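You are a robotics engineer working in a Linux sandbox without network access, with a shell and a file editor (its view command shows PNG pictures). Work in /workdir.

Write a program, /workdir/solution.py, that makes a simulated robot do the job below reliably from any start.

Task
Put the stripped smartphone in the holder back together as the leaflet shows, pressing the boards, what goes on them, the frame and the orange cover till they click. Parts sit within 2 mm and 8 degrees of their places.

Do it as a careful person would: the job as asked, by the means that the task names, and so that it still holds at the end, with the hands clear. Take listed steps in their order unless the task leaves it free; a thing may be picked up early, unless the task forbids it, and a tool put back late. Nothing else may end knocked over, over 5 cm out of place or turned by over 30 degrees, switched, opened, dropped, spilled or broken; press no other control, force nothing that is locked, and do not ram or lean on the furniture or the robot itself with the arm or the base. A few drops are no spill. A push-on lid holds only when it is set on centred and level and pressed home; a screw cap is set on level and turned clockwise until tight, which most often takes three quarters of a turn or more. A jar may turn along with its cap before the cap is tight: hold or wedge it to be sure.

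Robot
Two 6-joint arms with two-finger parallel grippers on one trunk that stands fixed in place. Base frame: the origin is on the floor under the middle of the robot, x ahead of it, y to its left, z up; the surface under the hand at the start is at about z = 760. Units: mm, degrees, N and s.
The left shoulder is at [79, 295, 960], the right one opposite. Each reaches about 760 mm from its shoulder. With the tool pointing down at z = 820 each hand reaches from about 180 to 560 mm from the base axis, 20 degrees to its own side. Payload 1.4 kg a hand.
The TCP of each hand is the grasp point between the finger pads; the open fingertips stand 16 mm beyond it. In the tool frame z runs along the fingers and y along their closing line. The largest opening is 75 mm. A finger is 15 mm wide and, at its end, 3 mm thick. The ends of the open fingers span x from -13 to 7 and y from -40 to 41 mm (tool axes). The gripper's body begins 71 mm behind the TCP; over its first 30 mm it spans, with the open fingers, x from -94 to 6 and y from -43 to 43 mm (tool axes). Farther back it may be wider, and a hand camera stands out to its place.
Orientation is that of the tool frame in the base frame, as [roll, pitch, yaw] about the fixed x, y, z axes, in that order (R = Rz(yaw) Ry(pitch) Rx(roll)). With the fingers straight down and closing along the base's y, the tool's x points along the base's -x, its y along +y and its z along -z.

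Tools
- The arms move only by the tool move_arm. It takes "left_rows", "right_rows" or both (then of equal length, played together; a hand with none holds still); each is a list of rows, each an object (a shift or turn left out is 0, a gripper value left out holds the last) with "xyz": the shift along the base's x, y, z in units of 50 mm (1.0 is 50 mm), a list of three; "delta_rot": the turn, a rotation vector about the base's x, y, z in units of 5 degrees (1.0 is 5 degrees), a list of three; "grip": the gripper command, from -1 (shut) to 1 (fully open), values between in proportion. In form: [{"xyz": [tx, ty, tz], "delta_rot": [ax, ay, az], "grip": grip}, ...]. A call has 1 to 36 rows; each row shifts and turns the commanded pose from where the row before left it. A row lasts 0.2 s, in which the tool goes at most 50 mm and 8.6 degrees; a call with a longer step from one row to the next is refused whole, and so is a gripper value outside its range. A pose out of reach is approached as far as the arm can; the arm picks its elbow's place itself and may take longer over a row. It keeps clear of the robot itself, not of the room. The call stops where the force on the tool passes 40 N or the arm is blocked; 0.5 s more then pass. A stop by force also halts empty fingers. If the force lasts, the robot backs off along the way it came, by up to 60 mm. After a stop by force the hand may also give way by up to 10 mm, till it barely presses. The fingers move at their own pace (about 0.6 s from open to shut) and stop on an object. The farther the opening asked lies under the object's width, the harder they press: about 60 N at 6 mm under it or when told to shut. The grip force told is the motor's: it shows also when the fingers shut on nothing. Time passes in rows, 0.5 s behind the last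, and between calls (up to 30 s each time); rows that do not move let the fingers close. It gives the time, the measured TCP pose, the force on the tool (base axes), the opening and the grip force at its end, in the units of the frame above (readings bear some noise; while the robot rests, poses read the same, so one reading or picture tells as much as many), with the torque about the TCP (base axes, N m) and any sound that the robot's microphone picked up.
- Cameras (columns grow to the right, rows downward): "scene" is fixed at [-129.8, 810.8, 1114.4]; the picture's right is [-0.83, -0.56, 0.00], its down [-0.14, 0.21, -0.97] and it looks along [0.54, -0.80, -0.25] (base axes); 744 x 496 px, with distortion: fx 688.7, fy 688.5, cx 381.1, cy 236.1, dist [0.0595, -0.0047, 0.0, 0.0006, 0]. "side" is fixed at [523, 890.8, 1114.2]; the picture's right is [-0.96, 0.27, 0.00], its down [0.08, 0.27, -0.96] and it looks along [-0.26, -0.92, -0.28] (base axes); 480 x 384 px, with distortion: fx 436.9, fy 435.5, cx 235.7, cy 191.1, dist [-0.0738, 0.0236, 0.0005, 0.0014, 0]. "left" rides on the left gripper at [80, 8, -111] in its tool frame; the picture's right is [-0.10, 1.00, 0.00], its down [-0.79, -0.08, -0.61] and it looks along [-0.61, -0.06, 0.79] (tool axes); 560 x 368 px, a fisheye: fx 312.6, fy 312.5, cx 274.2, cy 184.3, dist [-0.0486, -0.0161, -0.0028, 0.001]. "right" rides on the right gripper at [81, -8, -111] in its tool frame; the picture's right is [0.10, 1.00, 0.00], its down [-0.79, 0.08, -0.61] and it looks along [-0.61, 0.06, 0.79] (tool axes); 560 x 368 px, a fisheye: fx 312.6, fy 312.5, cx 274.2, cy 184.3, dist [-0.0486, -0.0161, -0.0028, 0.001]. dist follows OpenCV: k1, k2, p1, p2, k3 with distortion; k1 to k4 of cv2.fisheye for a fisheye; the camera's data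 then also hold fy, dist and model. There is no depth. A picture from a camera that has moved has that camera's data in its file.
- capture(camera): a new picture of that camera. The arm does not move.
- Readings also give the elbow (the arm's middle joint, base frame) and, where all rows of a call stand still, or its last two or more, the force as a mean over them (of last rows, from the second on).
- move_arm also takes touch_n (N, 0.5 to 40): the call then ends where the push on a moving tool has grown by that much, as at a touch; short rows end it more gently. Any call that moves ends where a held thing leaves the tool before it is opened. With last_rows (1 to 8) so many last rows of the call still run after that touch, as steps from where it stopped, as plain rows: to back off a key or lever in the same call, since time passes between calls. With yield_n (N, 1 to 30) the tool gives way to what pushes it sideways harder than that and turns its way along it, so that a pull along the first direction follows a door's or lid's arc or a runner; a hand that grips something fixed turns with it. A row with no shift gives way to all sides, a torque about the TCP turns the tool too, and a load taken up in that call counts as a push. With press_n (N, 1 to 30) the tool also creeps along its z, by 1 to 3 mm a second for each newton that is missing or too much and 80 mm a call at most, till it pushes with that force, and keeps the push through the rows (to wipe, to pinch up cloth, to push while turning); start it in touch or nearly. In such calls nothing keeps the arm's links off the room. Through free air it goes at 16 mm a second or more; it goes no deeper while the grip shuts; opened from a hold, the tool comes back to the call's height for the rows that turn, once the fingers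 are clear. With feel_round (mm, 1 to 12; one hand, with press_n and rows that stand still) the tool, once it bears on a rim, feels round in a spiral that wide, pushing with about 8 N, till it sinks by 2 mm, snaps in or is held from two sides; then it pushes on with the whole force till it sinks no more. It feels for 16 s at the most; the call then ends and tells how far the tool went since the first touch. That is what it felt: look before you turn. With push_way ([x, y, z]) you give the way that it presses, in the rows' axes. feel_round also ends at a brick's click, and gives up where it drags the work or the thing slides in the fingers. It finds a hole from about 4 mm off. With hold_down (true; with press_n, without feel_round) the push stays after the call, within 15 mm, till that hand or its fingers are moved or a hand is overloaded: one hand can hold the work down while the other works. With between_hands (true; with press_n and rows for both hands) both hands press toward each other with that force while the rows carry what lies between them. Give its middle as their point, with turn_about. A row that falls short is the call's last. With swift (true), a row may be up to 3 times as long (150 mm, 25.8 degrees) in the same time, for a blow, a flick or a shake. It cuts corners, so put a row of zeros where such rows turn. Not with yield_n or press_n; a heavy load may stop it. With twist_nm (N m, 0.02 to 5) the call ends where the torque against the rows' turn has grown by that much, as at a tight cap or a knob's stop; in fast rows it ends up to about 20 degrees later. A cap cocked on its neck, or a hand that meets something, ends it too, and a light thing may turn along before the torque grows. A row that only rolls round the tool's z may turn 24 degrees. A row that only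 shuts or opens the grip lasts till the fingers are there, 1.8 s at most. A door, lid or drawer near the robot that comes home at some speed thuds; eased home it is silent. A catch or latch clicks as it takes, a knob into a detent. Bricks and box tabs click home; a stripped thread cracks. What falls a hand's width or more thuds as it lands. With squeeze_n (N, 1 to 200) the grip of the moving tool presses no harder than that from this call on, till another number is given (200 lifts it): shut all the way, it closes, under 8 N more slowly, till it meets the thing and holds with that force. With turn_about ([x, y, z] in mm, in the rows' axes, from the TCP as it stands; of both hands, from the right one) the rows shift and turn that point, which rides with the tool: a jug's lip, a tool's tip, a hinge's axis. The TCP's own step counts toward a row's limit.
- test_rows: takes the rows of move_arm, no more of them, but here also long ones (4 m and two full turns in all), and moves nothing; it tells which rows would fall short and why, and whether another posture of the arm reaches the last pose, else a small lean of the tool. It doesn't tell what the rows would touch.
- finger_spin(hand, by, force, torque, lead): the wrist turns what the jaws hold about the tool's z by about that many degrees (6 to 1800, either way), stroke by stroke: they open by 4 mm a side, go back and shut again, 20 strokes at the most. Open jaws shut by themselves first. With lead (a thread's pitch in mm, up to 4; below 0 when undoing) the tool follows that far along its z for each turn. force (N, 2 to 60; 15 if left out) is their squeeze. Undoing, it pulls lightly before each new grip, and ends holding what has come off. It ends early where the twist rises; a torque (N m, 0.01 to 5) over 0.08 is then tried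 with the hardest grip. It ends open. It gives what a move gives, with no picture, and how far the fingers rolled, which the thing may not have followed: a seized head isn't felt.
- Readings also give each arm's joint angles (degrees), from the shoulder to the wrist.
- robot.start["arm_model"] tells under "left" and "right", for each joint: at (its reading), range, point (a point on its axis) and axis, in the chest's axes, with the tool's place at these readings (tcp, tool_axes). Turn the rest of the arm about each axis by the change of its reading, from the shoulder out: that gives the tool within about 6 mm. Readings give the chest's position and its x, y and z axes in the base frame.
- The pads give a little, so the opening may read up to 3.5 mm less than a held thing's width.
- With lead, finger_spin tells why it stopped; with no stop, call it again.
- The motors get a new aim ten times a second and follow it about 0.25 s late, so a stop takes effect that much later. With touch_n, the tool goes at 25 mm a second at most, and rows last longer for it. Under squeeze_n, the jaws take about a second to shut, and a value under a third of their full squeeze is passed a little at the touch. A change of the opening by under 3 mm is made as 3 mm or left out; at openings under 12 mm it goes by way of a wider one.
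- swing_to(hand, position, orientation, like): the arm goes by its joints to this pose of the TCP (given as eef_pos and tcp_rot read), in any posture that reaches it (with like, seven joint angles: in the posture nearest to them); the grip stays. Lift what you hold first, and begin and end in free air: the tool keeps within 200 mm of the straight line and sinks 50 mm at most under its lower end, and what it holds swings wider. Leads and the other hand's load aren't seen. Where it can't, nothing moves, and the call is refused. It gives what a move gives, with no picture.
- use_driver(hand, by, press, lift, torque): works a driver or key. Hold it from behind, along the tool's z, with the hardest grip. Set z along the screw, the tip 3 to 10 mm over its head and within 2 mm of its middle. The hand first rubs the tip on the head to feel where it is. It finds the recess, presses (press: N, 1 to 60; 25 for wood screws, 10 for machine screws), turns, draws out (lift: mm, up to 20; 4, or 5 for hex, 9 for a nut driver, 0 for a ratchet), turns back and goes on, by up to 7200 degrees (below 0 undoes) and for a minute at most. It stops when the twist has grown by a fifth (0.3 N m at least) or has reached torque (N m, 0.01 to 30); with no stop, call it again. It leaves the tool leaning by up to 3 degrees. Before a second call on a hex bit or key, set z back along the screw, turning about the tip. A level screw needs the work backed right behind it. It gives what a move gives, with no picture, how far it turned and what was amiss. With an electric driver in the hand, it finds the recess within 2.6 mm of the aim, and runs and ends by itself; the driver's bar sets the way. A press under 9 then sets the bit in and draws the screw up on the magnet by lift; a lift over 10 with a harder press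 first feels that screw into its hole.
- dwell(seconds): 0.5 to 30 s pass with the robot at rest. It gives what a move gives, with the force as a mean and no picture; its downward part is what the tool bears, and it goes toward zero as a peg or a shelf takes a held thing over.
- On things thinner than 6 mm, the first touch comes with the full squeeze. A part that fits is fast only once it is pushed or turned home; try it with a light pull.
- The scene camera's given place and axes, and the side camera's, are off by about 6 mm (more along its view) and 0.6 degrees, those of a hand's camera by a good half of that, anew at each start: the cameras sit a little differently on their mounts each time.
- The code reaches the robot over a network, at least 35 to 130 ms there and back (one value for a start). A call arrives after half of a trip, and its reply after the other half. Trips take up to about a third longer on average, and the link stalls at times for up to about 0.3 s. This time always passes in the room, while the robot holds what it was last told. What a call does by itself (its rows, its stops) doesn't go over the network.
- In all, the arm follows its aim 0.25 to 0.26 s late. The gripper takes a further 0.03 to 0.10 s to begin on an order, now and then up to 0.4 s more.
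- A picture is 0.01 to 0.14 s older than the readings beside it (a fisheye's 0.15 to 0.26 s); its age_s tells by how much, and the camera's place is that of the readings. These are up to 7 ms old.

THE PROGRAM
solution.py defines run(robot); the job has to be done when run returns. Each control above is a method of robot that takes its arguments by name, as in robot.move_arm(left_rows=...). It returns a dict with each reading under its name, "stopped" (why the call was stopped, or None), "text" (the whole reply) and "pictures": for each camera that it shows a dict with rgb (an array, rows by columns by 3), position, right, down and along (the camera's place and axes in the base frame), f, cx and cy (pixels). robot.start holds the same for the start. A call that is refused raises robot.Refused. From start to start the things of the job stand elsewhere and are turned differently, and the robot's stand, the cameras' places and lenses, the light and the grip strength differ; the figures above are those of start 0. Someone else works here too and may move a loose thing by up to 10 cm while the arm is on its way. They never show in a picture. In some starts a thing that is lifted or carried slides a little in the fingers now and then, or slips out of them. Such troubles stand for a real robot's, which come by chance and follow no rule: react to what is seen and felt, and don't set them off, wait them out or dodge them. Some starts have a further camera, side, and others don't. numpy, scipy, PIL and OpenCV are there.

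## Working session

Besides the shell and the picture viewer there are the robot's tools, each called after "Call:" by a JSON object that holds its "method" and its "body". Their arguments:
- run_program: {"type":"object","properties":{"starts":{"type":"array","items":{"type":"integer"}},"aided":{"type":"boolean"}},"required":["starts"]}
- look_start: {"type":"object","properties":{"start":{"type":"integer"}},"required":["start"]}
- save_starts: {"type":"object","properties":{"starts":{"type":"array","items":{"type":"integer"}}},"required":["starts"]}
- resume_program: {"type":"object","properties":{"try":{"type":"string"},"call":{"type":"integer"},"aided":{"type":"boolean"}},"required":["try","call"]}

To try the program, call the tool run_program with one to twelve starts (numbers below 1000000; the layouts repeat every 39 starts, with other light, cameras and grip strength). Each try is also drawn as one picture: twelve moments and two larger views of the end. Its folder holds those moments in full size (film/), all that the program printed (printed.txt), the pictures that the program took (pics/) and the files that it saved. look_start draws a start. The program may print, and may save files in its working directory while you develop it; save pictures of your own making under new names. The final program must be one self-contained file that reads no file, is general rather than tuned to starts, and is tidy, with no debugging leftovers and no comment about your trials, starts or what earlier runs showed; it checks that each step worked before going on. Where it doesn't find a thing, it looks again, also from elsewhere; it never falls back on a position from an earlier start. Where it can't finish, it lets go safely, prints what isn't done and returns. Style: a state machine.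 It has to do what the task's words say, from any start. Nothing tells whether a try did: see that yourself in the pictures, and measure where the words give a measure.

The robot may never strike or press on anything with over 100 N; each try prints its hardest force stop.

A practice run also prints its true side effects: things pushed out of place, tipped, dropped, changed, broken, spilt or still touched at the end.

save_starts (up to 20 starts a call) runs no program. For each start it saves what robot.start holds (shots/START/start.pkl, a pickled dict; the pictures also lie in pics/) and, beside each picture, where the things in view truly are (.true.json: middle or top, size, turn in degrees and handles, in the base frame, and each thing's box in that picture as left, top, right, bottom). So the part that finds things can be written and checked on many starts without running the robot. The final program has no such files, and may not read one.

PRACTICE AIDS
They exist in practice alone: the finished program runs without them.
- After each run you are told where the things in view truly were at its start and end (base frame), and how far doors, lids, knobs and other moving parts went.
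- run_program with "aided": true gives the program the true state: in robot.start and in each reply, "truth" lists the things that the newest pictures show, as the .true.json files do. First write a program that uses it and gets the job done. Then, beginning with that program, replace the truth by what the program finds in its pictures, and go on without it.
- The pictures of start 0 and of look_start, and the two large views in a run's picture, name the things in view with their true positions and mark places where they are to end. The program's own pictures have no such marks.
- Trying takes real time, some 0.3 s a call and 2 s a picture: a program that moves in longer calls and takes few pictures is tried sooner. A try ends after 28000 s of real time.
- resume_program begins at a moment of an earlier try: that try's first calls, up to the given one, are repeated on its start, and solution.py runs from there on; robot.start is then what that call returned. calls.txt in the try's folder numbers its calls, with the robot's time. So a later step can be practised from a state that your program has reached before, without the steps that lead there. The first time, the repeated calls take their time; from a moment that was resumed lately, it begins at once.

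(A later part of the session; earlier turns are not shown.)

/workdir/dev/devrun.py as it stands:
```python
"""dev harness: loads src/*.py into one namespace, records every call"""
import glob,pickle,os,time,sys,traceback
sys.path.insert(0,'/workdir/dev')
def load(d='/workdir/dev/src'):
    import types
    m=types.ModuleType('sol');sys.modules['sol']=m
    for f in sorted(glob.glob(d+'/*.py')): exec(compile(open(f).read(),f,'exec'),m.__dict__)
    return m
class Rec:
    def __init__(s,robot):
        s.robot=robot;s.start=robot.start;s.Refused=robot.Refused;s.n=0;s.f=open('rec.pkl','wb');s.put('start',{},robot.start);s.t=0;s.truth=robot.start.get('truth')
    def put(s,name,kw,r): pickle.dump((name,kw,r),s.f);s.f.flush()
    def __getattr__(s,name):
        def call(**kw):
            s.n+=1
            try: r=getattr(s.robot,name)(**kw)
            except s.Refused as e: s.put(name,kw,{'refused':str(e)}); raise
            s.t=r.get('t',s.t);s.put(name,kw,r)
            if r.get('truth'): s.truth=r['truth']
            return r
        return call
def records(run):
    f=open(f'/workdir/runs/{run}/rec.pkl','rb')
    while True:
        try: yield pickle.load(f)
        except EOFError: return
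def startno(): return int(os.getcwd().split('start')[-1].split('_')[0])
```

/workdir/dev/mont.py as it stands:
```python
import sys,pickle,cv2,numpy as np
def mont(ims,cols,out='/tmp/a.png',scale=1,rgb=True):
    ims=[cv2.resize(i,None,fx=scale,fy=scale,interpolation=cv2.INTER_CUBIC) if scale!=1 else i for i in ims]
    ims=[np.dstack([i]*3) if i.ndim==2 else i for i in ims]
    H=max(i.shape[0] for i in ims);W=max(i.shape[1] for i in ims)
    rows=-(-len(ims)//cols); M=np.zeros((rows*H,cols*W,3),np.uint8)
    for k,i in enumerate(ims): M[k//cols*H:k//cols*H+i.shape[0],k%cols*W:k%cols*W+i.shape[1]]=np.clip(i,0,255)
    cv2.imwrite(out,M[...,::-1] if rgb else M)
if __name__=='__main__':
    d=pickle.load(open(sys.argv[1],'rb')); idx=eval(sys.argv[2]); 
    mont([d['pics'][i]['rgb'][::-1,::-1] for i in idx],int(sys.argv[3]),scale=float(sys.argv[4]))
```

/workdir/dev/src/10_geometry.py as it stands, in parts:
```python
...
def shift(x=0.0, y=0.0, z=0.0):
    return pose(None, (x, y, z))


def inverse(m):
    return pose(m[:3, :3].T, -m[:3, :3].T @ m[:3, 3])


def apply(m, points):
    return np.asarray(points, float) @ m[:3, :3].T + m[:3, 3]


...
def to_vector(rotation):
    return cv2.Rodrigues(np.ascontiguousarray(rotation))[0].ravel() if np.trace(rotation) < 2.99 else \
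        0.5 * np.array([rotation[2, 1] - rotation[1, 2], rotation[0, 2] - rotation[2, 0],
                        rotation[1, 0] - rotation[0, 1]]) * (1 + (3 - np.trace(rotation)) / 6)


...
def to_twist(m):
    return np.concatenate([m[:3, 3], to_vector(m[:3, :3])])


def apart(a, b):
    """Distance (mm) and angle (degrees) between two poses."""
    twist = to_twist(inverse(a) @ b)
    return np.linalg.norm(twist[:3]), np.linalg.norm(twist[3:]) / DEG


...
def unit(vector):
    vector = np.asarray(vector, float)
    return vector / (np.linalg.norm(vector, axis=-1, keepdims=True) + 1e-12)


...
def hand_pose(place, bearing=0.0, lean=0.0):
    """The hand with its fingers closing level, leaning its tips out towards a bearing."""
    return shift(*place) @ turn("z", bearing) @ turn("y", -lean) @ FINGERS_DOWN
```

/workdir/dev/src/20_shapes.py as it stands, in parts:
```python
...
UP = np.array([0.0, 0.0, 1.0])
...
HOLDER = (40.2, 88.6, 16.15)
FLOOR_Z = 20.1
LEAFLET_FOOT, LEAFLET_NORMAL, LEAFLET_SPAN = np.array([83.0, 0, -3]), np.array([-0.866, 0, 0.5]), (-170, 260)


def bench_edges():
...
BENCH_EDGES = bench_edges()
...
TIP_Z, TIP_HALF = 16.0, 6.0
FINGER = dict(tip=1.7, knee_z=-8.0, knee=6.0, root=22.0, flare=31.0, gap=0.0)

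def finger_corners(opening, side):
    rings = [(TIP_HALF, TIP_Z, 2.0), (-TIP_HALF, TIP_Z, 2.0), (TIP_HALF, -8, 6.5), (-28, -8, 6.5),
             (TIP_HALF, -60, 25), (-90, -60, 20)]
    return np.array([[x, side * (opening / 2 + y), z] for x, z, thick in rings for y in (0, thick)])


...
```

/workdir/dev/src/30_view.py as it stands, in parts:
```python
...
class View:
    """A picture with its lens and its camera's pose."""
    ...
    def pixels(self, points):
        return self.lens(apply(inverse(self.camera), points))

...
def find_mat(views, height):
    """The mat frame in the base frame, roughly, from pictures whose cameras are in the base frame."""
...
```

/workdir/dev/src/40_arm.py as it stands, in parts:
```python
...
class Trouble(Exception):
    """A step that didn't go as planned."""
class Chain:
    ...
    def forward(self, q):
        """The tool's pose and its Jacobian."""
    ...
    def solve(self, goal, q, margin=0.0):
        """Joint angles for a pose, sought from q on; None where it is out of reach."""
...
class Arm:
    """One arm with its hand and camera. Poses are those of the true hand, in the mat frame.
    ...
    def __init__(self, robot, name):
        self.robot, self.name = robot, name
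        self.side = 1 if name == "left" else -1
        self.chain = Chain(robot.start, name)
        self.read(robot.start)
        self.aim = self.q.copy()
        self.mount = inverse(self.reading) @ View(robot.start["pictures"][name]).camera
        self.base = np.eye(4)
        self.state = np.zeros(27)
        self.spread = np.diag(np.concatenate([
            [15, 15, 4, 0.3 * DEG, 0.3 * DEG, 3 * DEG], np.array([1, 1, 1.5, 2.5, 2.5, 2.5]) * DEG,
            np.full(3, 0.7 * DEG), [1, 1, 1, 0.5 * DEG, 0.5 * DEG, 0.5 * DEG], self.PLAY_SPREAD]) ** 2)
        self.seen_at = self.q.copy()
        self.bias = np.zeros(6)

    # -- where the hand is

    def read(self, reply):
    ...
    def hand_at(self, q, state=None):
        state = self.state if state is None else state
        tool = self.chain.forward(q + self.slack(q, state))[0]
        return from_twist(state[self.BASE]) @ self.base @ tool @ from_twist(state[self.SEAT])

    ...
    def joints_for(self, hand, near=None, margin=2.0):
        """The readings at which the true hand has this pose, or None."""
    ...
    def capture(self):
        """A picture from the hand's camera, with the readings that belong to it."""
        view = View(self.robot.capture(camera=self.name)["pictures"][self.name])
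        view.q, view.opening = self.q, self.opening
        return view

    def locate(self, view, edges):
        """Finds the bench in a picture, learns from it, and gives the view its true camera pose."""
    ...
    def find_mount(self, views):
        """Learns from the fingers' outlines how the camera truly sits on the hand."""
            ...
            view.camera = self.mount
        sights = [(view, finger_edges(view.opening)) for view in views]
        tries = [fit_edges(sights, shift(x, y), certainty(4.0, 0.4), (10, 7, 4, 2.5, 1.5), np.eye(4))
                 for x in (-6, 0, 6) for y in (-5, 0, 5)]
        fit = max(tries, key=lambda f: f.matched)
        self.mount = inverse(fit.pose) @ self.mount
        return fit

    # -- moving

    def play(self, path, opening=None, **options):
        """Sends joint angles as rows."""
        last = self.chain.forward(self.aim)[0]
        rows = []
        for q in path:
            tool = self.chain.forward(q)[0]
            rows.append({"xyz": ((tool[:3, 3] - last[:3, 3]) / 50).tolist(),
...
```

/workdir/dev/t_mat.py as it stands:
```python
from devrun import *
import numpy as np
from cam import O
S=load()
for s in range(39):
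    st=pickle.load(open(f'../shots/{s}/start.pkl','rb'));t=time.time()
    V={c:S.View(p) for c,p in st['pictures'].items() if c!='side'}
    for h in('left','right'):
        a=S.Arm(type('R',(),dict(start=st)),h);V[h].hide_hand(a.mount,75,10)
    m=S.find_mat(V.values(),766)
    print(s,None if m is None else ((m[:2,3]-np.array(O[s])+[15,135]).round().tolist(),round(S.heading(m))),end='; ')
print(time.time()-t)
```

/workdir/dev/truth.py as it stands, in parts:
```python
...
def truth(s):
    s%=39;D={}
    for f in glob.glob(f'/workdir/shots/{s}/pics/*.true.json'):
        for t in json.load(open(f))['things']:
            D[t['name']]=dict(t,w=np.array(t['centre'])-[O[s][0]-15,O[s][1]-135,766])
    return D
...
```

View /workdir/start0/pics/000_scene.png

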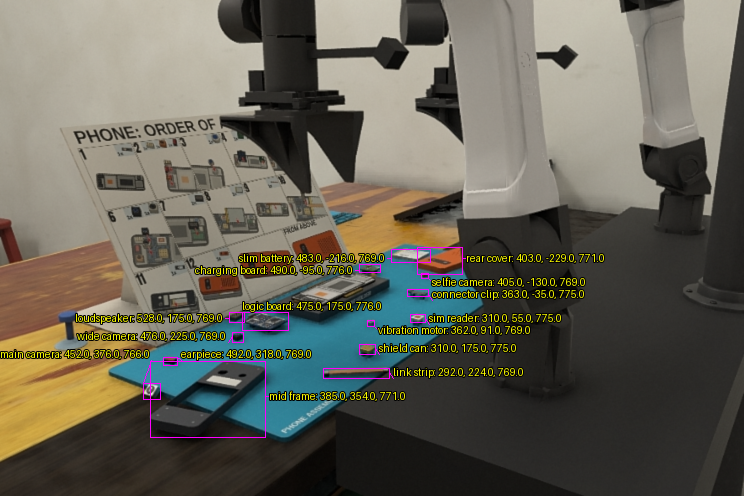

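```bash
cd /workdir/dev/src; python3 - <<'E'
s=open('40_arm.py').read()
s=s.replace('''        self.seen_at = self.q.copy()
        self.bias = np.zeros(6)
''','''        self.seen_at = self.q.copy()
''')
i=s.index('    # -- moving')
s=s[:i]+'''    # -- room

    def clearance(self, hand):
        """How far the hand's body keeps from the bench, the leaflet and the robot's stand."""
        hull = apply(hand, HAND_HULL)
        over_holder = np.all(np.abs(hull[:, :2]) < np.array(HOLDER[:2]) + 30, axis=1)
        gaps = [(hull[:, 2] - np.where(over_holder, 32, 14)).min()]
        hull = np.vstack([hull, apply(hand, finger_corners(40, 1)), apply(hand, finger_corners(40, -1))])
        aside = np.maximum(LEAFLET_SPAN[0] - hull[:, 1], hull[:, 1] - LEAFLET_SPAN[1]) - 25
        gaps.append(np.maximum((hull - LEAFLET_FOOT) @ LEAFLET_NORMAL, aside).min())
        hull = apply(inverse(self.base), hull)
        gaps.append(np.maximum(hull[:, 0] - STAND_FRONT, hull[:, 2] - STAND_TOP).min() - 10)
        return min(gaps)

    def reach(self, hand, near=None):
        """Joint angles for a pose that leaves the hand room, or None."""
        return self.joints_for(hand, near) if self.clearance(hand) > 3 else None

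    def above(self, q):
        """Postures that lead from this one up to the travelling height."""
        hand, postures = self.hand_at(q), []
        inward = unit((self.shoulder - hand[:3, 3]) * [1, 1, 0])
        while hand[2, 3] < TRAVEL_Z - 1:
            rise = min(TRAVEL_Z - hand[2, 3], 25.0)
            for draw in (0, 0.3, 0.7, 1.5):
                higher = shift(*(rise * (UP + draw * inward))) @ hand
                found = self.joints_for(higher, postures[-1] if postures else q, 0.5)
                if found is not None and found[2] > min(q[2], 14 * DEG) - DEG:
                    break
            else:
                break
            hand = higher
            postures.append(found)
        return postures

    def passable(self, start, end):
        ends = [self.hand_at(start), self.hand_at(end)]
        hands = [self.hand_at(start + (end - start) * part) for part in np.linspace(0, 1, 14)[1:-1]]
        return (min(map(self.clearance, hands)) > min(15, *(self.clearance(hand) - 3 for hand in ends))
                and min(hand[2, 3] for hand in hands) > min(TRAVEL_Z, *(hand[2, 3] for hand in ends)) - 8)

    def route(self, end):
        """Postures that lead to a goal over everything on the bench."""
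        out, back = [self.aim] + self.above(self.aim), [end] + self.above(end)
        ways = [[]]
        for part in (0.3, 0.6, 1.0):
            ways.append([q + part * (self.rest - q) * [0, 1, 1, 1, 1, 0] for q in (out[-1], back[-1])])
        for way in ways:
            stops = [out[-1]] + way + [back[-1]]
            if all(self.passable(a, b) for a, b in zip(stops, stops[1:])):
                break
        return out[1:] + way + back[::-1]

    # -- moving

    def play(self, path, opening=None, **options):
        """Sends joint angles as rows."""
        last = self.chain.forward(self.aim)[0]
        rows = []
        for q in path:
            tool = self.chain.forward(q)[0]
            rows.append({"xyz": ((tool[:3, 3] - last[:3, 3]) / 50).tolist(),
                         "delta_rot": (to_vector(tool[:3, :3] @ last[:3, :3].T) / (5 * DEG)).tolist()})
            last = tool
        if opening is not None:
            rows[0]["grip"] = float(np.clip(2 * opening / self.FULL_OPENING - 1, -1, 1))
        for chunk in np.array_split(rows, math.ceil(len(rows) / 36)):
            self.read(self.robot.move_arm(**{self.name + "_rows": list(chunk)}, **options))
            if self.reply["stopped"]:
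                self.aim = self.q.copy()
                return False
        self.aim = np.array(path[-1])
        return True

    def ramp(self, stops, speed=35.0):
        """Joint angles from the aim through these postures, in steps that a row can make."""
        path = []
        for start, end in zip([self.aim] + stops, stops):
            knots = [self.chain.forward(start + (end - start) * part)[0] for part in np.linspace(0, 1, 7)]
            steps = np.array([apart(a, b) for a, b in zip(knots, knots[1:])])
            count = max(1, math.ceil(6.3 * (steps / (speed, min(7.5, speed))).max()))
            path += [start + (end - start) * i / count for i in range(1, count + 1)]
        return path

    def shiver(self, q, rows=10, size=1.8):
        """Rows that shake about a posture ever less, so that friction leaves the joints there."""
        return [q + (-1) ** i * self.FRICTION * size * (1 - 0.75 * i / rows) for i in range(rows)] + [q]

    def travel(self, end, opening=None):
        """Goes to a posture through free air."""
        for _ in range(3):
            arrived = self.play(self.ramp(self.route(end)) + [end], opening)
            if arrived and np.abs(self.q - end).max() < 3 * DEG:
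                return
            self.aim = self.q.copy()
        raise Trouble(f"the {self.name} arm can't get to its goal")

    def settle(self, end, speed=12.0, opening=None):
        """Goes straight to a posture near by and comes to rest closely on it."""
        if not self.play(self.ramp([end], speed) + self.shiver(end), opening):
            raise Trouble(f"the {self.name} hand met something")
        self.aim = self.aim + 0.7 * (self.q - self.aim)

    def park(self):
        if np.abs(self.q - self.rest).max() > 3 * DEG:
            self.travel(self.rest)
'''
s=s.replace('''        self.seen_at = self.q.copy()

    # -- where''','''        self.seen_at = self.q.copy()
        self.rest = self.chain.solve(hand_pose((270, 340 * self.side, 1000), 10 * self.side), self.q)

    # -- where''')
open('40_arm.py','w').write(s)
s=open('20_shapes.py').read()
s=s.replace('''FINGER = dict(''','''HAND_HULL = np.array([[x, y, z] for x, z, half in ((6, -58, 55), (-94, -60, 55), (-98, -130, 45), (-90, -200, 50),
                                                   (0, -200, 50), (102, -110, 24), (82, -92, 24))
                      for y in (-half, half)])
FINGER = dict(''')
s=s.replace('''FLOOR_Z = 20.1
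''','''FLOOR_Z = 20.1
TRAVEL_Z = 75.0
STAND_FRONT, STAND_TOP = 167.0, 855.0       # the robot's own stand, in the base frame
''')
open('20_shapes.py','w').write(s)
E
cat t_mat.py
cat > /workdir/solution.py <<'E'
import sys; sys.path.insert(0,'/workdir/dev')
import devrun,pickle,time
from truth import truth
S=devrun.load(); globals().update({k:v for k,v in S.__dict__.items() if not k.startswith('__')})
def run(robot):
    robot=devrun.Rec(robot); s=devrun.startno(); TR=truth(s)
    log=open('log.txt','w')
    def P(*a): print(*a,file=log,flush=True)
    np.set_printoptions(precision=2,suppress=True,linewidth=200)
    arms=[Arm(robot,n) for n in('left','right')]
    views=[View(p) for p in robot.start['pictures'].values()]
    mat=find_mat(views,766)
    out=[]
    for a in arms: a.base=inverse(mat)
    for a in arms[::-1]: a.park()
    for a in arms:
        V=[]
        k=0
        for x,y,b,l in [(-90,0,0,0),(-70,110,0,-10),(-70,250,15,-10),(-150,260,0,-15),(-150,100,-20,-15),(-40,30,-30,20)]:
            h=hand_pose((x,y*a.side,100),b*a.side,l)
            q=a.reach(h)
            for ll in (10,20,30):
                if q is None: q=a.reach(hand_pose((x,y*a.side,100),b*a.side,l+ll))
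            if q is None: P('no',x,y); continue
            a.travel(q,(70,20,45)[k%3]);k+=1
            v=a.capture();V.append(v)
            P(a.name,'t',robot.t,np.degrees(a.q-q))
        f=a.find_mount(V);P('mount',f.matched,f.share,to_twist(f.pose))
        for v in V:
            a.locate(v,BENCH_EDGES);P(v.located,round(v.fit.matched),round(v.fit.share,2),to_twist(v.fit.pose)*[1,1,1,57,57,57]); v.tag=(a.name,'survey');out.append(v)
        for n,t in TR.items():
            w=t['w']
            if w[1]*a.side<0: continue
            for b,l in ((0,5),(70,0),(-70,0),(0,-25)):
                for ll in (0,12,24):
                    h=hand_pose((w[0],w[1],40),b,l+ll)@shift(-18,0,0)
                    h[2,3]=45
                    q=a.reach(h)
                    if q is not None: break
                if q is None: continue
                a.travel(q,75);v=a.locate(a.capture(),BENCH_EDGES);v.tag=(a.name,n);out.append(v)
                P(n,b,l+ll,'t',robot.t,v.located,round(v.fit.matched),round(v.fit.share,2),to_twist(v.fit.pose)*[1,1,1,57,57,57])
        a.park()
        P(a.state)
        pickle.dump([v.__dict__|{'fit':None} for v in out],open('views.pkl','wb'))
E
```

```text
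cat: t_mat.py: No such file or directory
```

Call:
{"method": "run_program", "body": {"starts": [4,28,32], "aided": true}}

```text
start 4: the program ran to its end; ended at 284 s after 150 calls; force stops 0; side effects: none; picture: runs/010_start4/film.png
truly, at the start (base frame, mm): earpiece middle [239.0, -95.0, 769.0], turned 141.0 degrees; selfie camera middle [259.0, 274.0, 769.0], turned -8.0 degrees; headphone module middle [242.0, 89.0, 769.0], turned 87.0 degrees; vibration motor middle [347.0, -72.0, 769.0], turned 177.0 degrees; slim battery middle [242.0, -5.0, 769.0], turned 69.0 degrees; logic board middle [425.0, 225.0, 776.0], turned -90.0 degrees; charging board middle [440.0, -45.0, 776.0], turned -90.0 degrees; main camera middle [298.0, -102.0, 769.0], turned 30.0 degrees; wide camera middle [329.0, 406.0, 769.0], turned 25.0 degrees; shield can middle [260.0, 225.0, 775.0], turned -90.0 degrees; sim reader middle [260.0, 105.0, 775.0], turned -90.0 degrees; loudspeaker middle [332.0, 226.0, 769.0], turned -19.0 degrees; link strip middle [389.0, -254.0, 763.0], turned -16.0 degrees; connector clip middle [313.0, 15.0, 775.0], turned -90.0 degrees; mid frame middle [282.0, 339.0, 771.0], turned 14.0 degrees; rear cover middle [424.0, -132.0, 771.0], turned 8.0 degrees
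truly, at the end (base frame, mm): earpiece middle [239.0, -95.0, 769.0], turned 141.0 degrees; selfie camera middle [259.0, 274.0, 769.0], turned -8.0 degrees; headphone module middle [242.0, 89.0, 769.0], turned 87.0 degrees; vibration motor middle [347.0, -72.0, 769.0], turned 177.0 degrees; slim battery middle [242.0, -5.0, 769.0], turned 69.0 degrees; logic board middle [425.0, 225.0, 776.0], turned -90.0 degrees; charging board middle [440.0, -45.0, 776.0], turned -90.0 degrees; main camera middle [298.0, -102.0, 769.0], turned 30.0 degrees; wide camera middle [329.0, 406.0, 769.0], turned 25.0 degrees; shield can middle [260.0, 225.0, 775.0], turned -90.0 degrees; sim reader middle [260.0, 105.0, 775.0], turned -90.0 degrees; loudspeaker middle [332.0, 226.0, 769.0], turned -19.0 degrees; link strip middle [389.0, -254.0, 763.0], turned -16.0 degrees; connector clip middle [313.0, 15.0, 775.0], turned -90.0 degrees; mid frame middle [282.0, 339.0, 771.0], turned 14.0 degrees; rear cover middle [424.0, -132.0, 771.0], turned 8.0 degrees

start 28: the program crashed; ended at 39 s after 25 calls; force stops 0; side effects: none; picture: runs/010_start28/film.png
truly, at the start (base frame, mm): earpiece middle [463.0, 388.0, 769.0], turned 111.0 degrees; selfie camera middle [287.0, -125.0, 769.0], turned 155.0 degrees; headphone module middle [223.0, 280.0, 769.0], turned -97.0 degrees; vibration motor middle [274.0, 286.0, 769.0], turned -44.0 degrees; slim battery middle [245.0, 15.0, 769.0], turned 140.0 degrees; logic board middle [425.0, 225.0, 776.0], turned -90.0 degrees; charging board middle [440.0, -45.0, 776.0], turned -90.0 degrees; main camera middle [335.0, 230.0, 769.0], turned -177.0 degrees; wide camera middle [238.0, 342.0, 769.0], turned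 -141.0 degrees; shield can middle [260.0, 225.0, 775.0], turned -90.0 degrees; sim reader middle [260.0, 105.0, 775.0], turned -90.0 degrees; loudspeaker middle [381.0, -100.0, 769.0], turned 119.0 degrees; link strip middle [341.0, 13.0, 769.0], turned 94.0 degrees; connector clip middle [313.0, 15.0, 775.0], turned -90.0 degrees; mid frame middle [354.0, 408.0, 771.0], turned -60.0 degrees; rear cover middle [458.0, -207.0, 771.0], turned -119.0 degrees
truly, at the end (base frame, mm): earpiece middle [463.0, 388.0, 769.0], turned 111.0 degrees; selfie camera middle [287.0, -125.0, 769.0], turned 155.0 degrees; headphone module middle [223.0, 280.0, 769.0], turned -97.0 degrees; vibration motor middle [274.0, 286.0, 769.0], turned -44.0 degrees; slim battery middle [245.0, 15.0, 769.0], turned 140.0 degrees; logic board middle [425.0, 225.0, 776.0], turned -90.0 degrees; charging board middle [440.0, -45.0, 776.0], turned -90.0 degrees; main camera middle [335.0, 230.0, 769.0], turned -177.0 degrees; wide camera middle [238.0, 342.0, 769.0], turned -141.0 degrees; shield can middle [260.0, 225.0, 775.0], turned -90.0 degrees; sim reader middle [260.0, 105.0, 775.0], turned -90.0 degrees; loudspeaker middle [381.0, -100.0, 769.0], turned 119.0 degrees; link strip middle [341.0, 13.0, 769.0], turned 94.0 degrees; connector clip middle [313.0, 15.0, 775.0], turned -90.0 degrees; mid frame middle [354.0, 408.0, 771.0], turned -60.0 degrees; rear cover middle [458.0, -207.0, 771.0], turned -119.0 degrees
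Traceback (most recent call last):
  File "solution.py", line 41, in run
    a.travel(q,75);v=a.locate(a.capture(),BENCH_EDGES);v.tag=(a.name,n);out.append(v)
    ~~~~~~~~^^^^^^
  File "/workdir/dev/src/40_arm.py", line 268, in travel
    raise Trouble(f"the {self.name} arm can't get to its goal")
sol.Trouble: the left arm can't get to its goal

start 32: the program ran to its end; ended at 271 s after 138 calls; force stops 0; side effects: none; picture: runs/010_start32/film.png
truly, at the start (base frame, mm): earpiece middle [338.0, -252.0, 769.0], turned -101.0 degrees; selfie camera middle [452.0, -255.0, 769.0], turned 55.0 degrees; headphone module middle [205.0, -109.0, 763.0], turned -156.0 degrees; vibration motor middle [356.0, -220.0, 769.0], turned 75.0 degrees; slim battery middle [291.0, -315.0, 769.0], turned 171.0 degrees; logic board middle [425.0, 75.0, 776.0], turned -90.0 degrees; charging board middle [440.0, -195.0, 776.0], turned -90.0 degrees; main camera middle [350.0, 208.0, 769.0], turned -33.0 degrees; wide camera middle [486.0, 210.0, 769.0], turned 26.0 degrees; shield can middle [260.0, 75.0, 775.0], turned -90.0 degrees; sim reader middle [260.0, -45.0, 775.0], turned -90.0 degrees; loudspeaker middle [322.0, 19.0, 769.0], turned 98.0 degrees; link strip middle [218.0, -163.0, 766.0], turned -126.0 degrees; connector clip middle [313.0, -135.0, 775.0], turned -90.0 degrees; mid frame middle [261.0, 214.0, 771.0], turned 59.0 degrees; rear cover middle [410.0, -363.0, 771.0], turned 34.0 degrees
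truly, at the end (base frame, mm): earpiece middle [338.0, -252.0, 769.0], turned -101.0 degrees; selfie camera middle [452.0, -255.0, 769.0], turned 55.0 degrees; headphone module middle [205.0, -109.0, 763.0], turned -156.0 degrees; vibration motor middle [356.0, -220.0, 769.0], turned 75.0 degrees; slim battery middle [291.0, -315.0, 769.0], turned 171.0 degrees; logic board middle [425.0, 75.0, 776.0], turned -90.0 degrees; charging board middle [440.0, -195.0, 776.0], turned -90.0 degrees; main camera middle [350.0, 208.0, 769.0], turned -33.0 degrees; wide camera middle [486.0, 210.0, 769.0], turned 26.0 degrees; shield can middle [260.0, 75.0, 775.0], turned -90.0 degrees; sim reader middle [260.0, -45.0, 775.0], turned -90.0 degrees; loudspeaker middle [322.0, 19.0, 769.0], turned 98.0 degrees; link strip middle [218.0, -163.0, 766.0], turned -126.0 degrees; connector clip middle [313.0, -135.0, 775.0], turned -90.0 degrees; mid frame middle [261.0, 214.0, 771.0], turned 59.0 degrees; rear cover middle [410.0, -363.0, 771.0], turned 34.0 degrees
```

```bash
cd /workdir/runs; head -40 010_start4/log.txt; echo; cat 010_start28/log.txt | tail -16; cd ../dev; python3 - <<'E'
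import devrun
R=list(devrun.records('010_start28'))
for n,k,r in R[-3:]: print(n,len(k.get('left_rows',[])),r['text'][:700])
E
```

```text
left t 8.1 [-0.16 -0.45  0.44  0.34 -0.23 -0.07]
left t 9.7 [ 0.37 -1.19  1.24 -1.12  0.59  0.91]
left t 11.6 [-0.09  0.79 -0.19 -0.12 -0.17  0.1 ]
left t 13.0 [ 0.24  1.26 -1.    0.58 -0.25  0.65]
left t 15.1 [ 0.12 -0.83  1.11 -0.72  0.48 -0.06]
left t 17.1 [-0.1   0.28 -0.11  0.53 -0.11  0.57]
mount 584.3065909425014 0.6639847624346608 [ 1.3  -5.55 -1.83  0.    0.03  0.  ]
True 248 0.89 [ 6.1   1.7  -1.22 -0.16 -2.14  0.77]
True 277 0.87 [-0.91 -1.02 -0.11 -0.11  0.05 -0.08]
True 278 0.95 [ 2.44 -2.2  -2.82  0.39 -0.07 -0.19]
True 145 0.81 [ 0.02 -1.03  2.05 -0.29  0.    0.07]
True 129 0.89 [-1.24 -0.54  0.   -0.2   0.25 -0.03]
True 314 0.89 [ 1.74 -3.55  1.4  -0.47 -0.18 -0.35]
selfie camera 0 5 t 21.2 True 161 0.67 [ 3.68  1.75 -0.93  0.31 -0.21  0.07]
selfie camera 70 0 t 24.9 False 32 0.67 [-1.03  2.77 -0.7   0.65 -0.24 -0.06]
selfie camera -70 0 t 30.6 False 30 0.77 [-3.27 -0.84 -2.09 -0.04  0.57 -0.3 ]
selfie camera 0 -25 t 34.5 True 67 0.88 [-2.03  1.03 -1.21  0.11  0.52  0.26]
logic board 0 5 t 38.0 True 275 0.96 [-0.38 -0.34 -0.39  0.09 -0.24 -0.24]
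logic board 70 0 t 41.7 True 84 0.84 [-1.75  3.74 -1.05  0.4   0.03 -0.03]
logic board -70 0 t 47.4 True 145 0.88 [-1.87 -1.66  1.22 -0.24  0.54 -0.27]
logic board 0 -1 t 51.0 True 294 0.95 [ 0.36  2.12 -1.21  0.3  -0.05  0.12]
wide camera 0 5 t 54.1 True 149 0.81 [ 2.39 -2.51 -0.17  0.2  -0.38 -0.13]
wide camera 70 0 t 57.8 True 45 0.87 [ 0.4   0.59  0.53  0.11 -0.09  0.07]
wide camera -70 0 t 63.5 True 62 0.84 [-0.21 -3.27  2.75 -0.36 -0.12 -0.17]
wide camera 0 -25 t 67.3 True 77 0.94 [-2.63 -0.04 -1.77  0.1   0.75  0.15]
shield can 0 5 t 70.4 True 135 0.77 [ 1.16 -0.69  0.88 -0.1  -0.21 -0.18]
shield can 70 0 t 74.1 True 107 0.88 [ 1.4   1.31 -0.78  0.1  -0.01  0.14]
shield can -70 0 t 79.7 True 64 0.83 [-0.65 -0.53 -0.17 -0.08  0.11 -0.19]
shield can 0 -25 t 83.6 True 74 0.87 [-1.73  1.43 -1.2   0.23  0.46  0.21]
sim reader 0 5 t 86.2 True 117 0.75 [ 0.86 -0.65  0.16  0.04 -0.24 -0.1 ]
sim reader 70 0 t 89.9 True 206 0.84 [-0.3   0.99 -0.49 -0.14  0.2   0.29]
sim reader -70 0 t 95.6 True 249 0.87 [ 0.06 -0.32  0.12 -0.13  0.   -0.05]
sim reader 0 -25 t 99.5 True 58 0.9 [-1.69  0.91 -0.62  0.13  0.37  0.3 ]
loudspeaker 0 5 t 102.1 True 205 0.8 [ 1.08  0.67  0.07  0.16 -0.1   0.1 ]
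loudspeaker 70 0 t 105.8 True 132 0.89 [ 0.56  0.66  0.64  0.03 -0.06  0.12]
loudspeaker -70 0 t 111.5 True 104 0.92 [-0.35 -0.98  0.75 -0.21  0.03 -0.25]
loudspeaker 0 -25 t 115.4 True 149 0.89 [-1.59  1.03  0.09  0.03  0.37  0.07]
mid frame 0 5 t 118.1 True 204 0.62 [ 1.82  1.18 -0.77  0.25 -0.27  0.13]
mid frame 70 0 t 121.7 False 38 0.7 [ 0.03  0.53 -0.04  0.16 -0.11 -0.1 ]
mid frame -70 0 t 127.4 True 47 0.78 [-1.09 -2.14  0.49  0.01 -0.09 -0.4 ]

left t 8.8 [ 0.14 -0.54  0.95 -0.98  0.6   0.36]
left t 10.8 [ 0.38  0.44 -0.05 -0.22 -0.4   0.47]
left t 12.2 [ 0.51  0.33  0.18  0.09 -0.49  0.72]
left t 14.3 [-0.24 -0.03  0.24 -0.5   0.14 -0.41]
left t 16.4 [-0.61  0.54  0.08 -0.01 -0.56  0.08]
mount 593.3347829739438 0.6742440715612997 [ 6.19 -1.71 -8.23 -0.    0.03 -0.  ]
True 226 0.82 [ 8.28  2.86 -2.02 -0.03 -0.65  1.93]
True 255 0.83 [-2.98 -0.04 -0.51 -0.39  0.01 -0.09]
True 266 0.91 [ 2.47 -3.33 -1.51  0.18 -0.15 -0.15]
True 140 0.92 [-0.38 -1.5   1.14 -0.32  0.07  0.01]
True 108 0.81 [-0.96 -1.2   0.19 -0.25  0.19 -0.14]
True 307 0.89 [ 1.29 -1.92  0.68 -0.32  0.01 -0.29]
earpiece 0 17 t 21.6 False 39 0.91 [ 0.81 -0.68  1.18 -0.06 -0.24 -0.15]
earpiece 70 0 t 26.6 False 32 0.81 [-0.75  3.27 -2.78  0.51  0.02  0.13]
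earpiece -70 12 t 32.4 True 67 0.84 [-3.48 -3.48  4.58 -0.58  0.66 -0.34]
headphone module 0 5 t 36.1 True 74 0.78 [ 5.54  1.05  1.03  0.22 -0.59  0.07]
move_arm 15 t: 37.4
left_eef_pos: [233.6, 276.4, 831.8]
left_tcp_rot: [-179.6, 4.4, -177.7]
left_force: [0.7, -1.2, -1.6]
left_ft_torque: [-0.01, -0.03, -0.01]
left_width: 74.7
left_grasp_force: 0.2
left_joint angles: [5.9, -5.2, 0.0, 145.0, 35.9, 90.2, 8.2]
left_elbow: [55.9, 300.0, 1223.0]
left hand out of reach, approached as far as the arm can: row 3 (row 3: the arm would meet the robot's body; short by 1.0 mm and 4.0 degrees)
right_eef_pos: [270.4, -339.1, 1000.3]
right_tcp_rot: [-179.5, -0.5, 170.0]
right_force: [1.2, -0.3, 0.0]
right_ft_torque: [0.01, 0.05, 0.0]
right_width: 75.1
right_grasp_force: 0.1
right_joint angles: [-10.2, -2.5, 0.0, 102.6, 80.5, 90.5, -0.1]
right_elbow: [67.9, -300.9, 122
move_arm 14 t: 38.2
left_eef_pos: [233.2, 276.8, 832.5]
left_tcp_rot: [-179.6, 4.3, -177.6]
left_force: [-1.0, 1.0, -0.5]
left_ft_torque: [-0.02, 0.0, 0.0]
left_width: 74.7
left_grasp_force: 0.0
left_joint angles: [5.8, -5.3, 0.0, 144.9, 36.2, 90.2, 8.2]
left_elbow: [55.9, 300.0, 1223.0]
left hand out of reach, approached as far as the arm can: row 1 (row 1: the arm would meet the robot's body; short by 4.0 mm and 0.0 degrees)
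right_eef_pos: [270.4, -339.1, 1000.3]
right_tcp_rot: [-179.5, -0.5, 170.0]
right_force: [0.6, 0.3, 0.1]
right_ft_torque: [-0.03, 0.03, 0.0]
right_width: 75.1
right_grasp_force: 0.0
right_joint angles: [-10.2, -2.5, 0.0, 102.6, 80.5, 90.5, -0.1]
right_elbow: [67.9, -300.9, 1224.0]
move_arm 14 t: 39.2
left_eef_pos: [233.6, 277.4, 834.5]
left_tcp_rot: [-179.5, 4.3, -176.7]
left_force: [0.1, -1.3, -0.4]
left_ft_torque: [-0.01, -0.02, -0.04]
left_width: 74.7
left_grasp_force: 0.1
left_joint angles: [5.3, -5.6, 0.0, 144.6, 36.7, 90.1, 8.6]
left_elbow: [54.0, 300.8, 1222.9]
left hand out of reach, approached as far as the arm can: row 2 (row 2: the arm would meet the robot's body; short by 2.0 mm and 6.0 degrees)
right_eef_pos: [270.4, -339.1, 1000.3]
right_tcp_rot: [-179.5, -0.5, 170.0]
right_force: [1.3, 0.0, 0.9]
right_ft_torque: [0.01, 0.05, 0.02]
right_width: 75.1
right_grasp_force: 0.1
right_joint angles: [-10.2, -2.5, 0.0, 102.6, 80.5, 90.5, -0.1]
right_elbow: [67.9, -300.9, 122
```

```bash
cd /workdir/dev; cat > close.py <<'E'
import devrun,pickle,numpy as np,cv2,sys
from truth import truth
from mont import mont
S=devrun.load()
def views(run):
    out=[]
    for d in pickle.load(open(f'/workdir/runs/{run}/views.pkl','rb')):
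        v=S.View.__new__(S.View);v.__dict__.update(d);out.append(v)
    return out
def rect(v,c,half,res):
    """virtual pinhole looking at c, half-size in mm"""
    o=v.camera[:3,3];d=S.unit(c-o);r=S.unit(np.cross(d,[0,0,1.]));dn=np.cross(d,r)
    u=np.arange(-half[0],half[0],res);w=np.arange(-half[1],half[1],res)
    P=c+u[None,:,None]*r+w[:,None,None]*dn
    return cv2.remap(v.rgb,v.pixels(P).astype(np.float32),None,cv2.INTER_CUBIC)
if __name__=='__main__':
    names=sys.argv[1].split(',');half=eval(sys.argv[2]);res=float(sys.argv[3]);ims=[]
    VV={s:views(f'010_start{s}') for s in(4,32)}
    for n in names:
        row=[]
        for s in(4,32):
            T=truth(s);k=[x for x in T if n in x][0]
            row+=[rect(v,T[k]['w'],half,res) for v in VV[s] if v.tag[1]==k]
        row+=[row[0]*0]*8
        ims+=row[:8]
    mont(ims,int(sys.argv[4]))
E
python3 close.py earpiece,selfie,headphone,motor,main,wide,loud '(14,12)' 0.125 8
```

```text
(no output)
```

View /tmp/a.png

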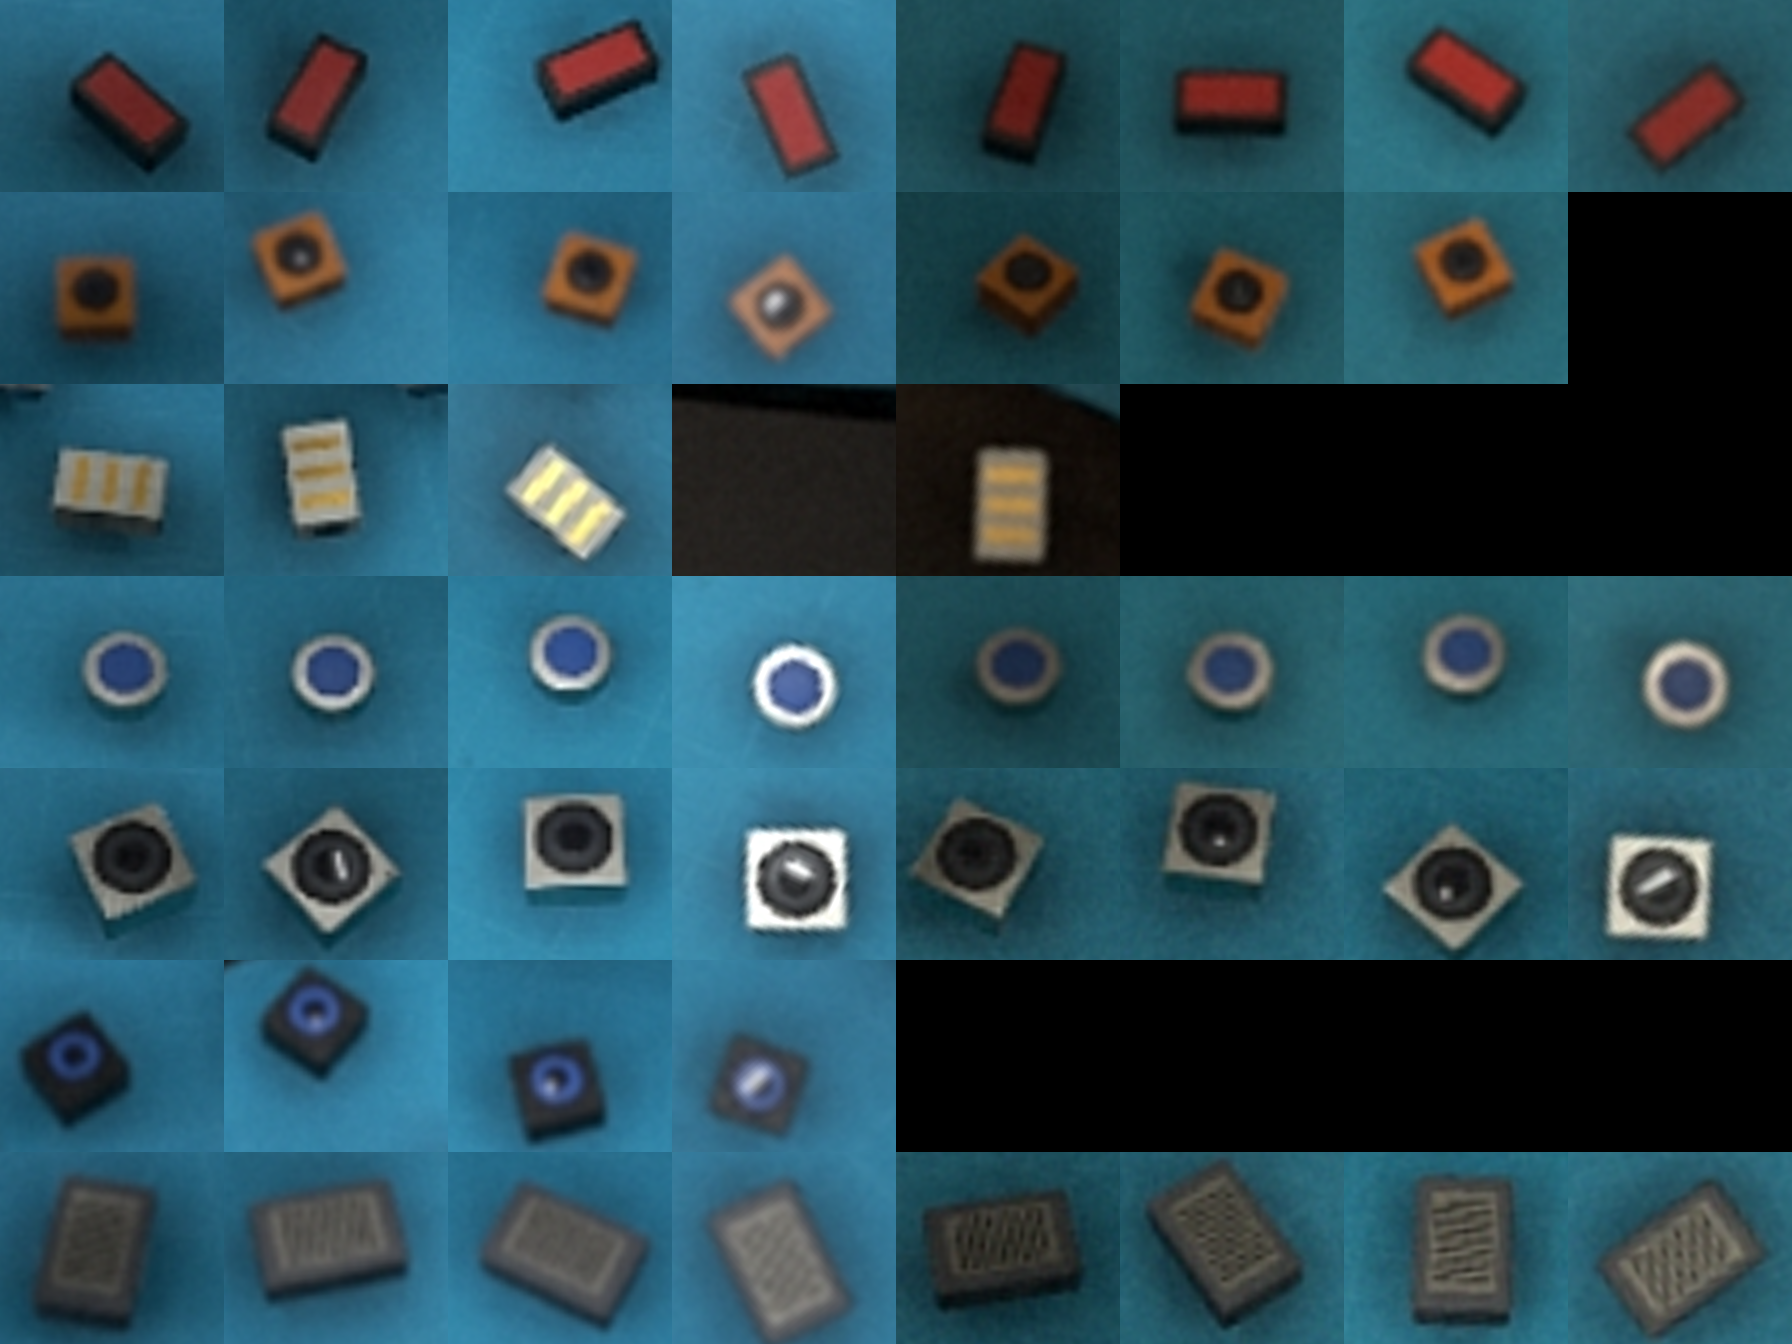

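```bash
cd /workdir/dev; python3 close.py shield,sim,clip,charging '(19,19)' 0.17 8; cp /tmp/a.png /tmp/b.png;  python3 close.py logic,battery,strip '(42,36)' 0.2 4
```

```text
(no output)
```

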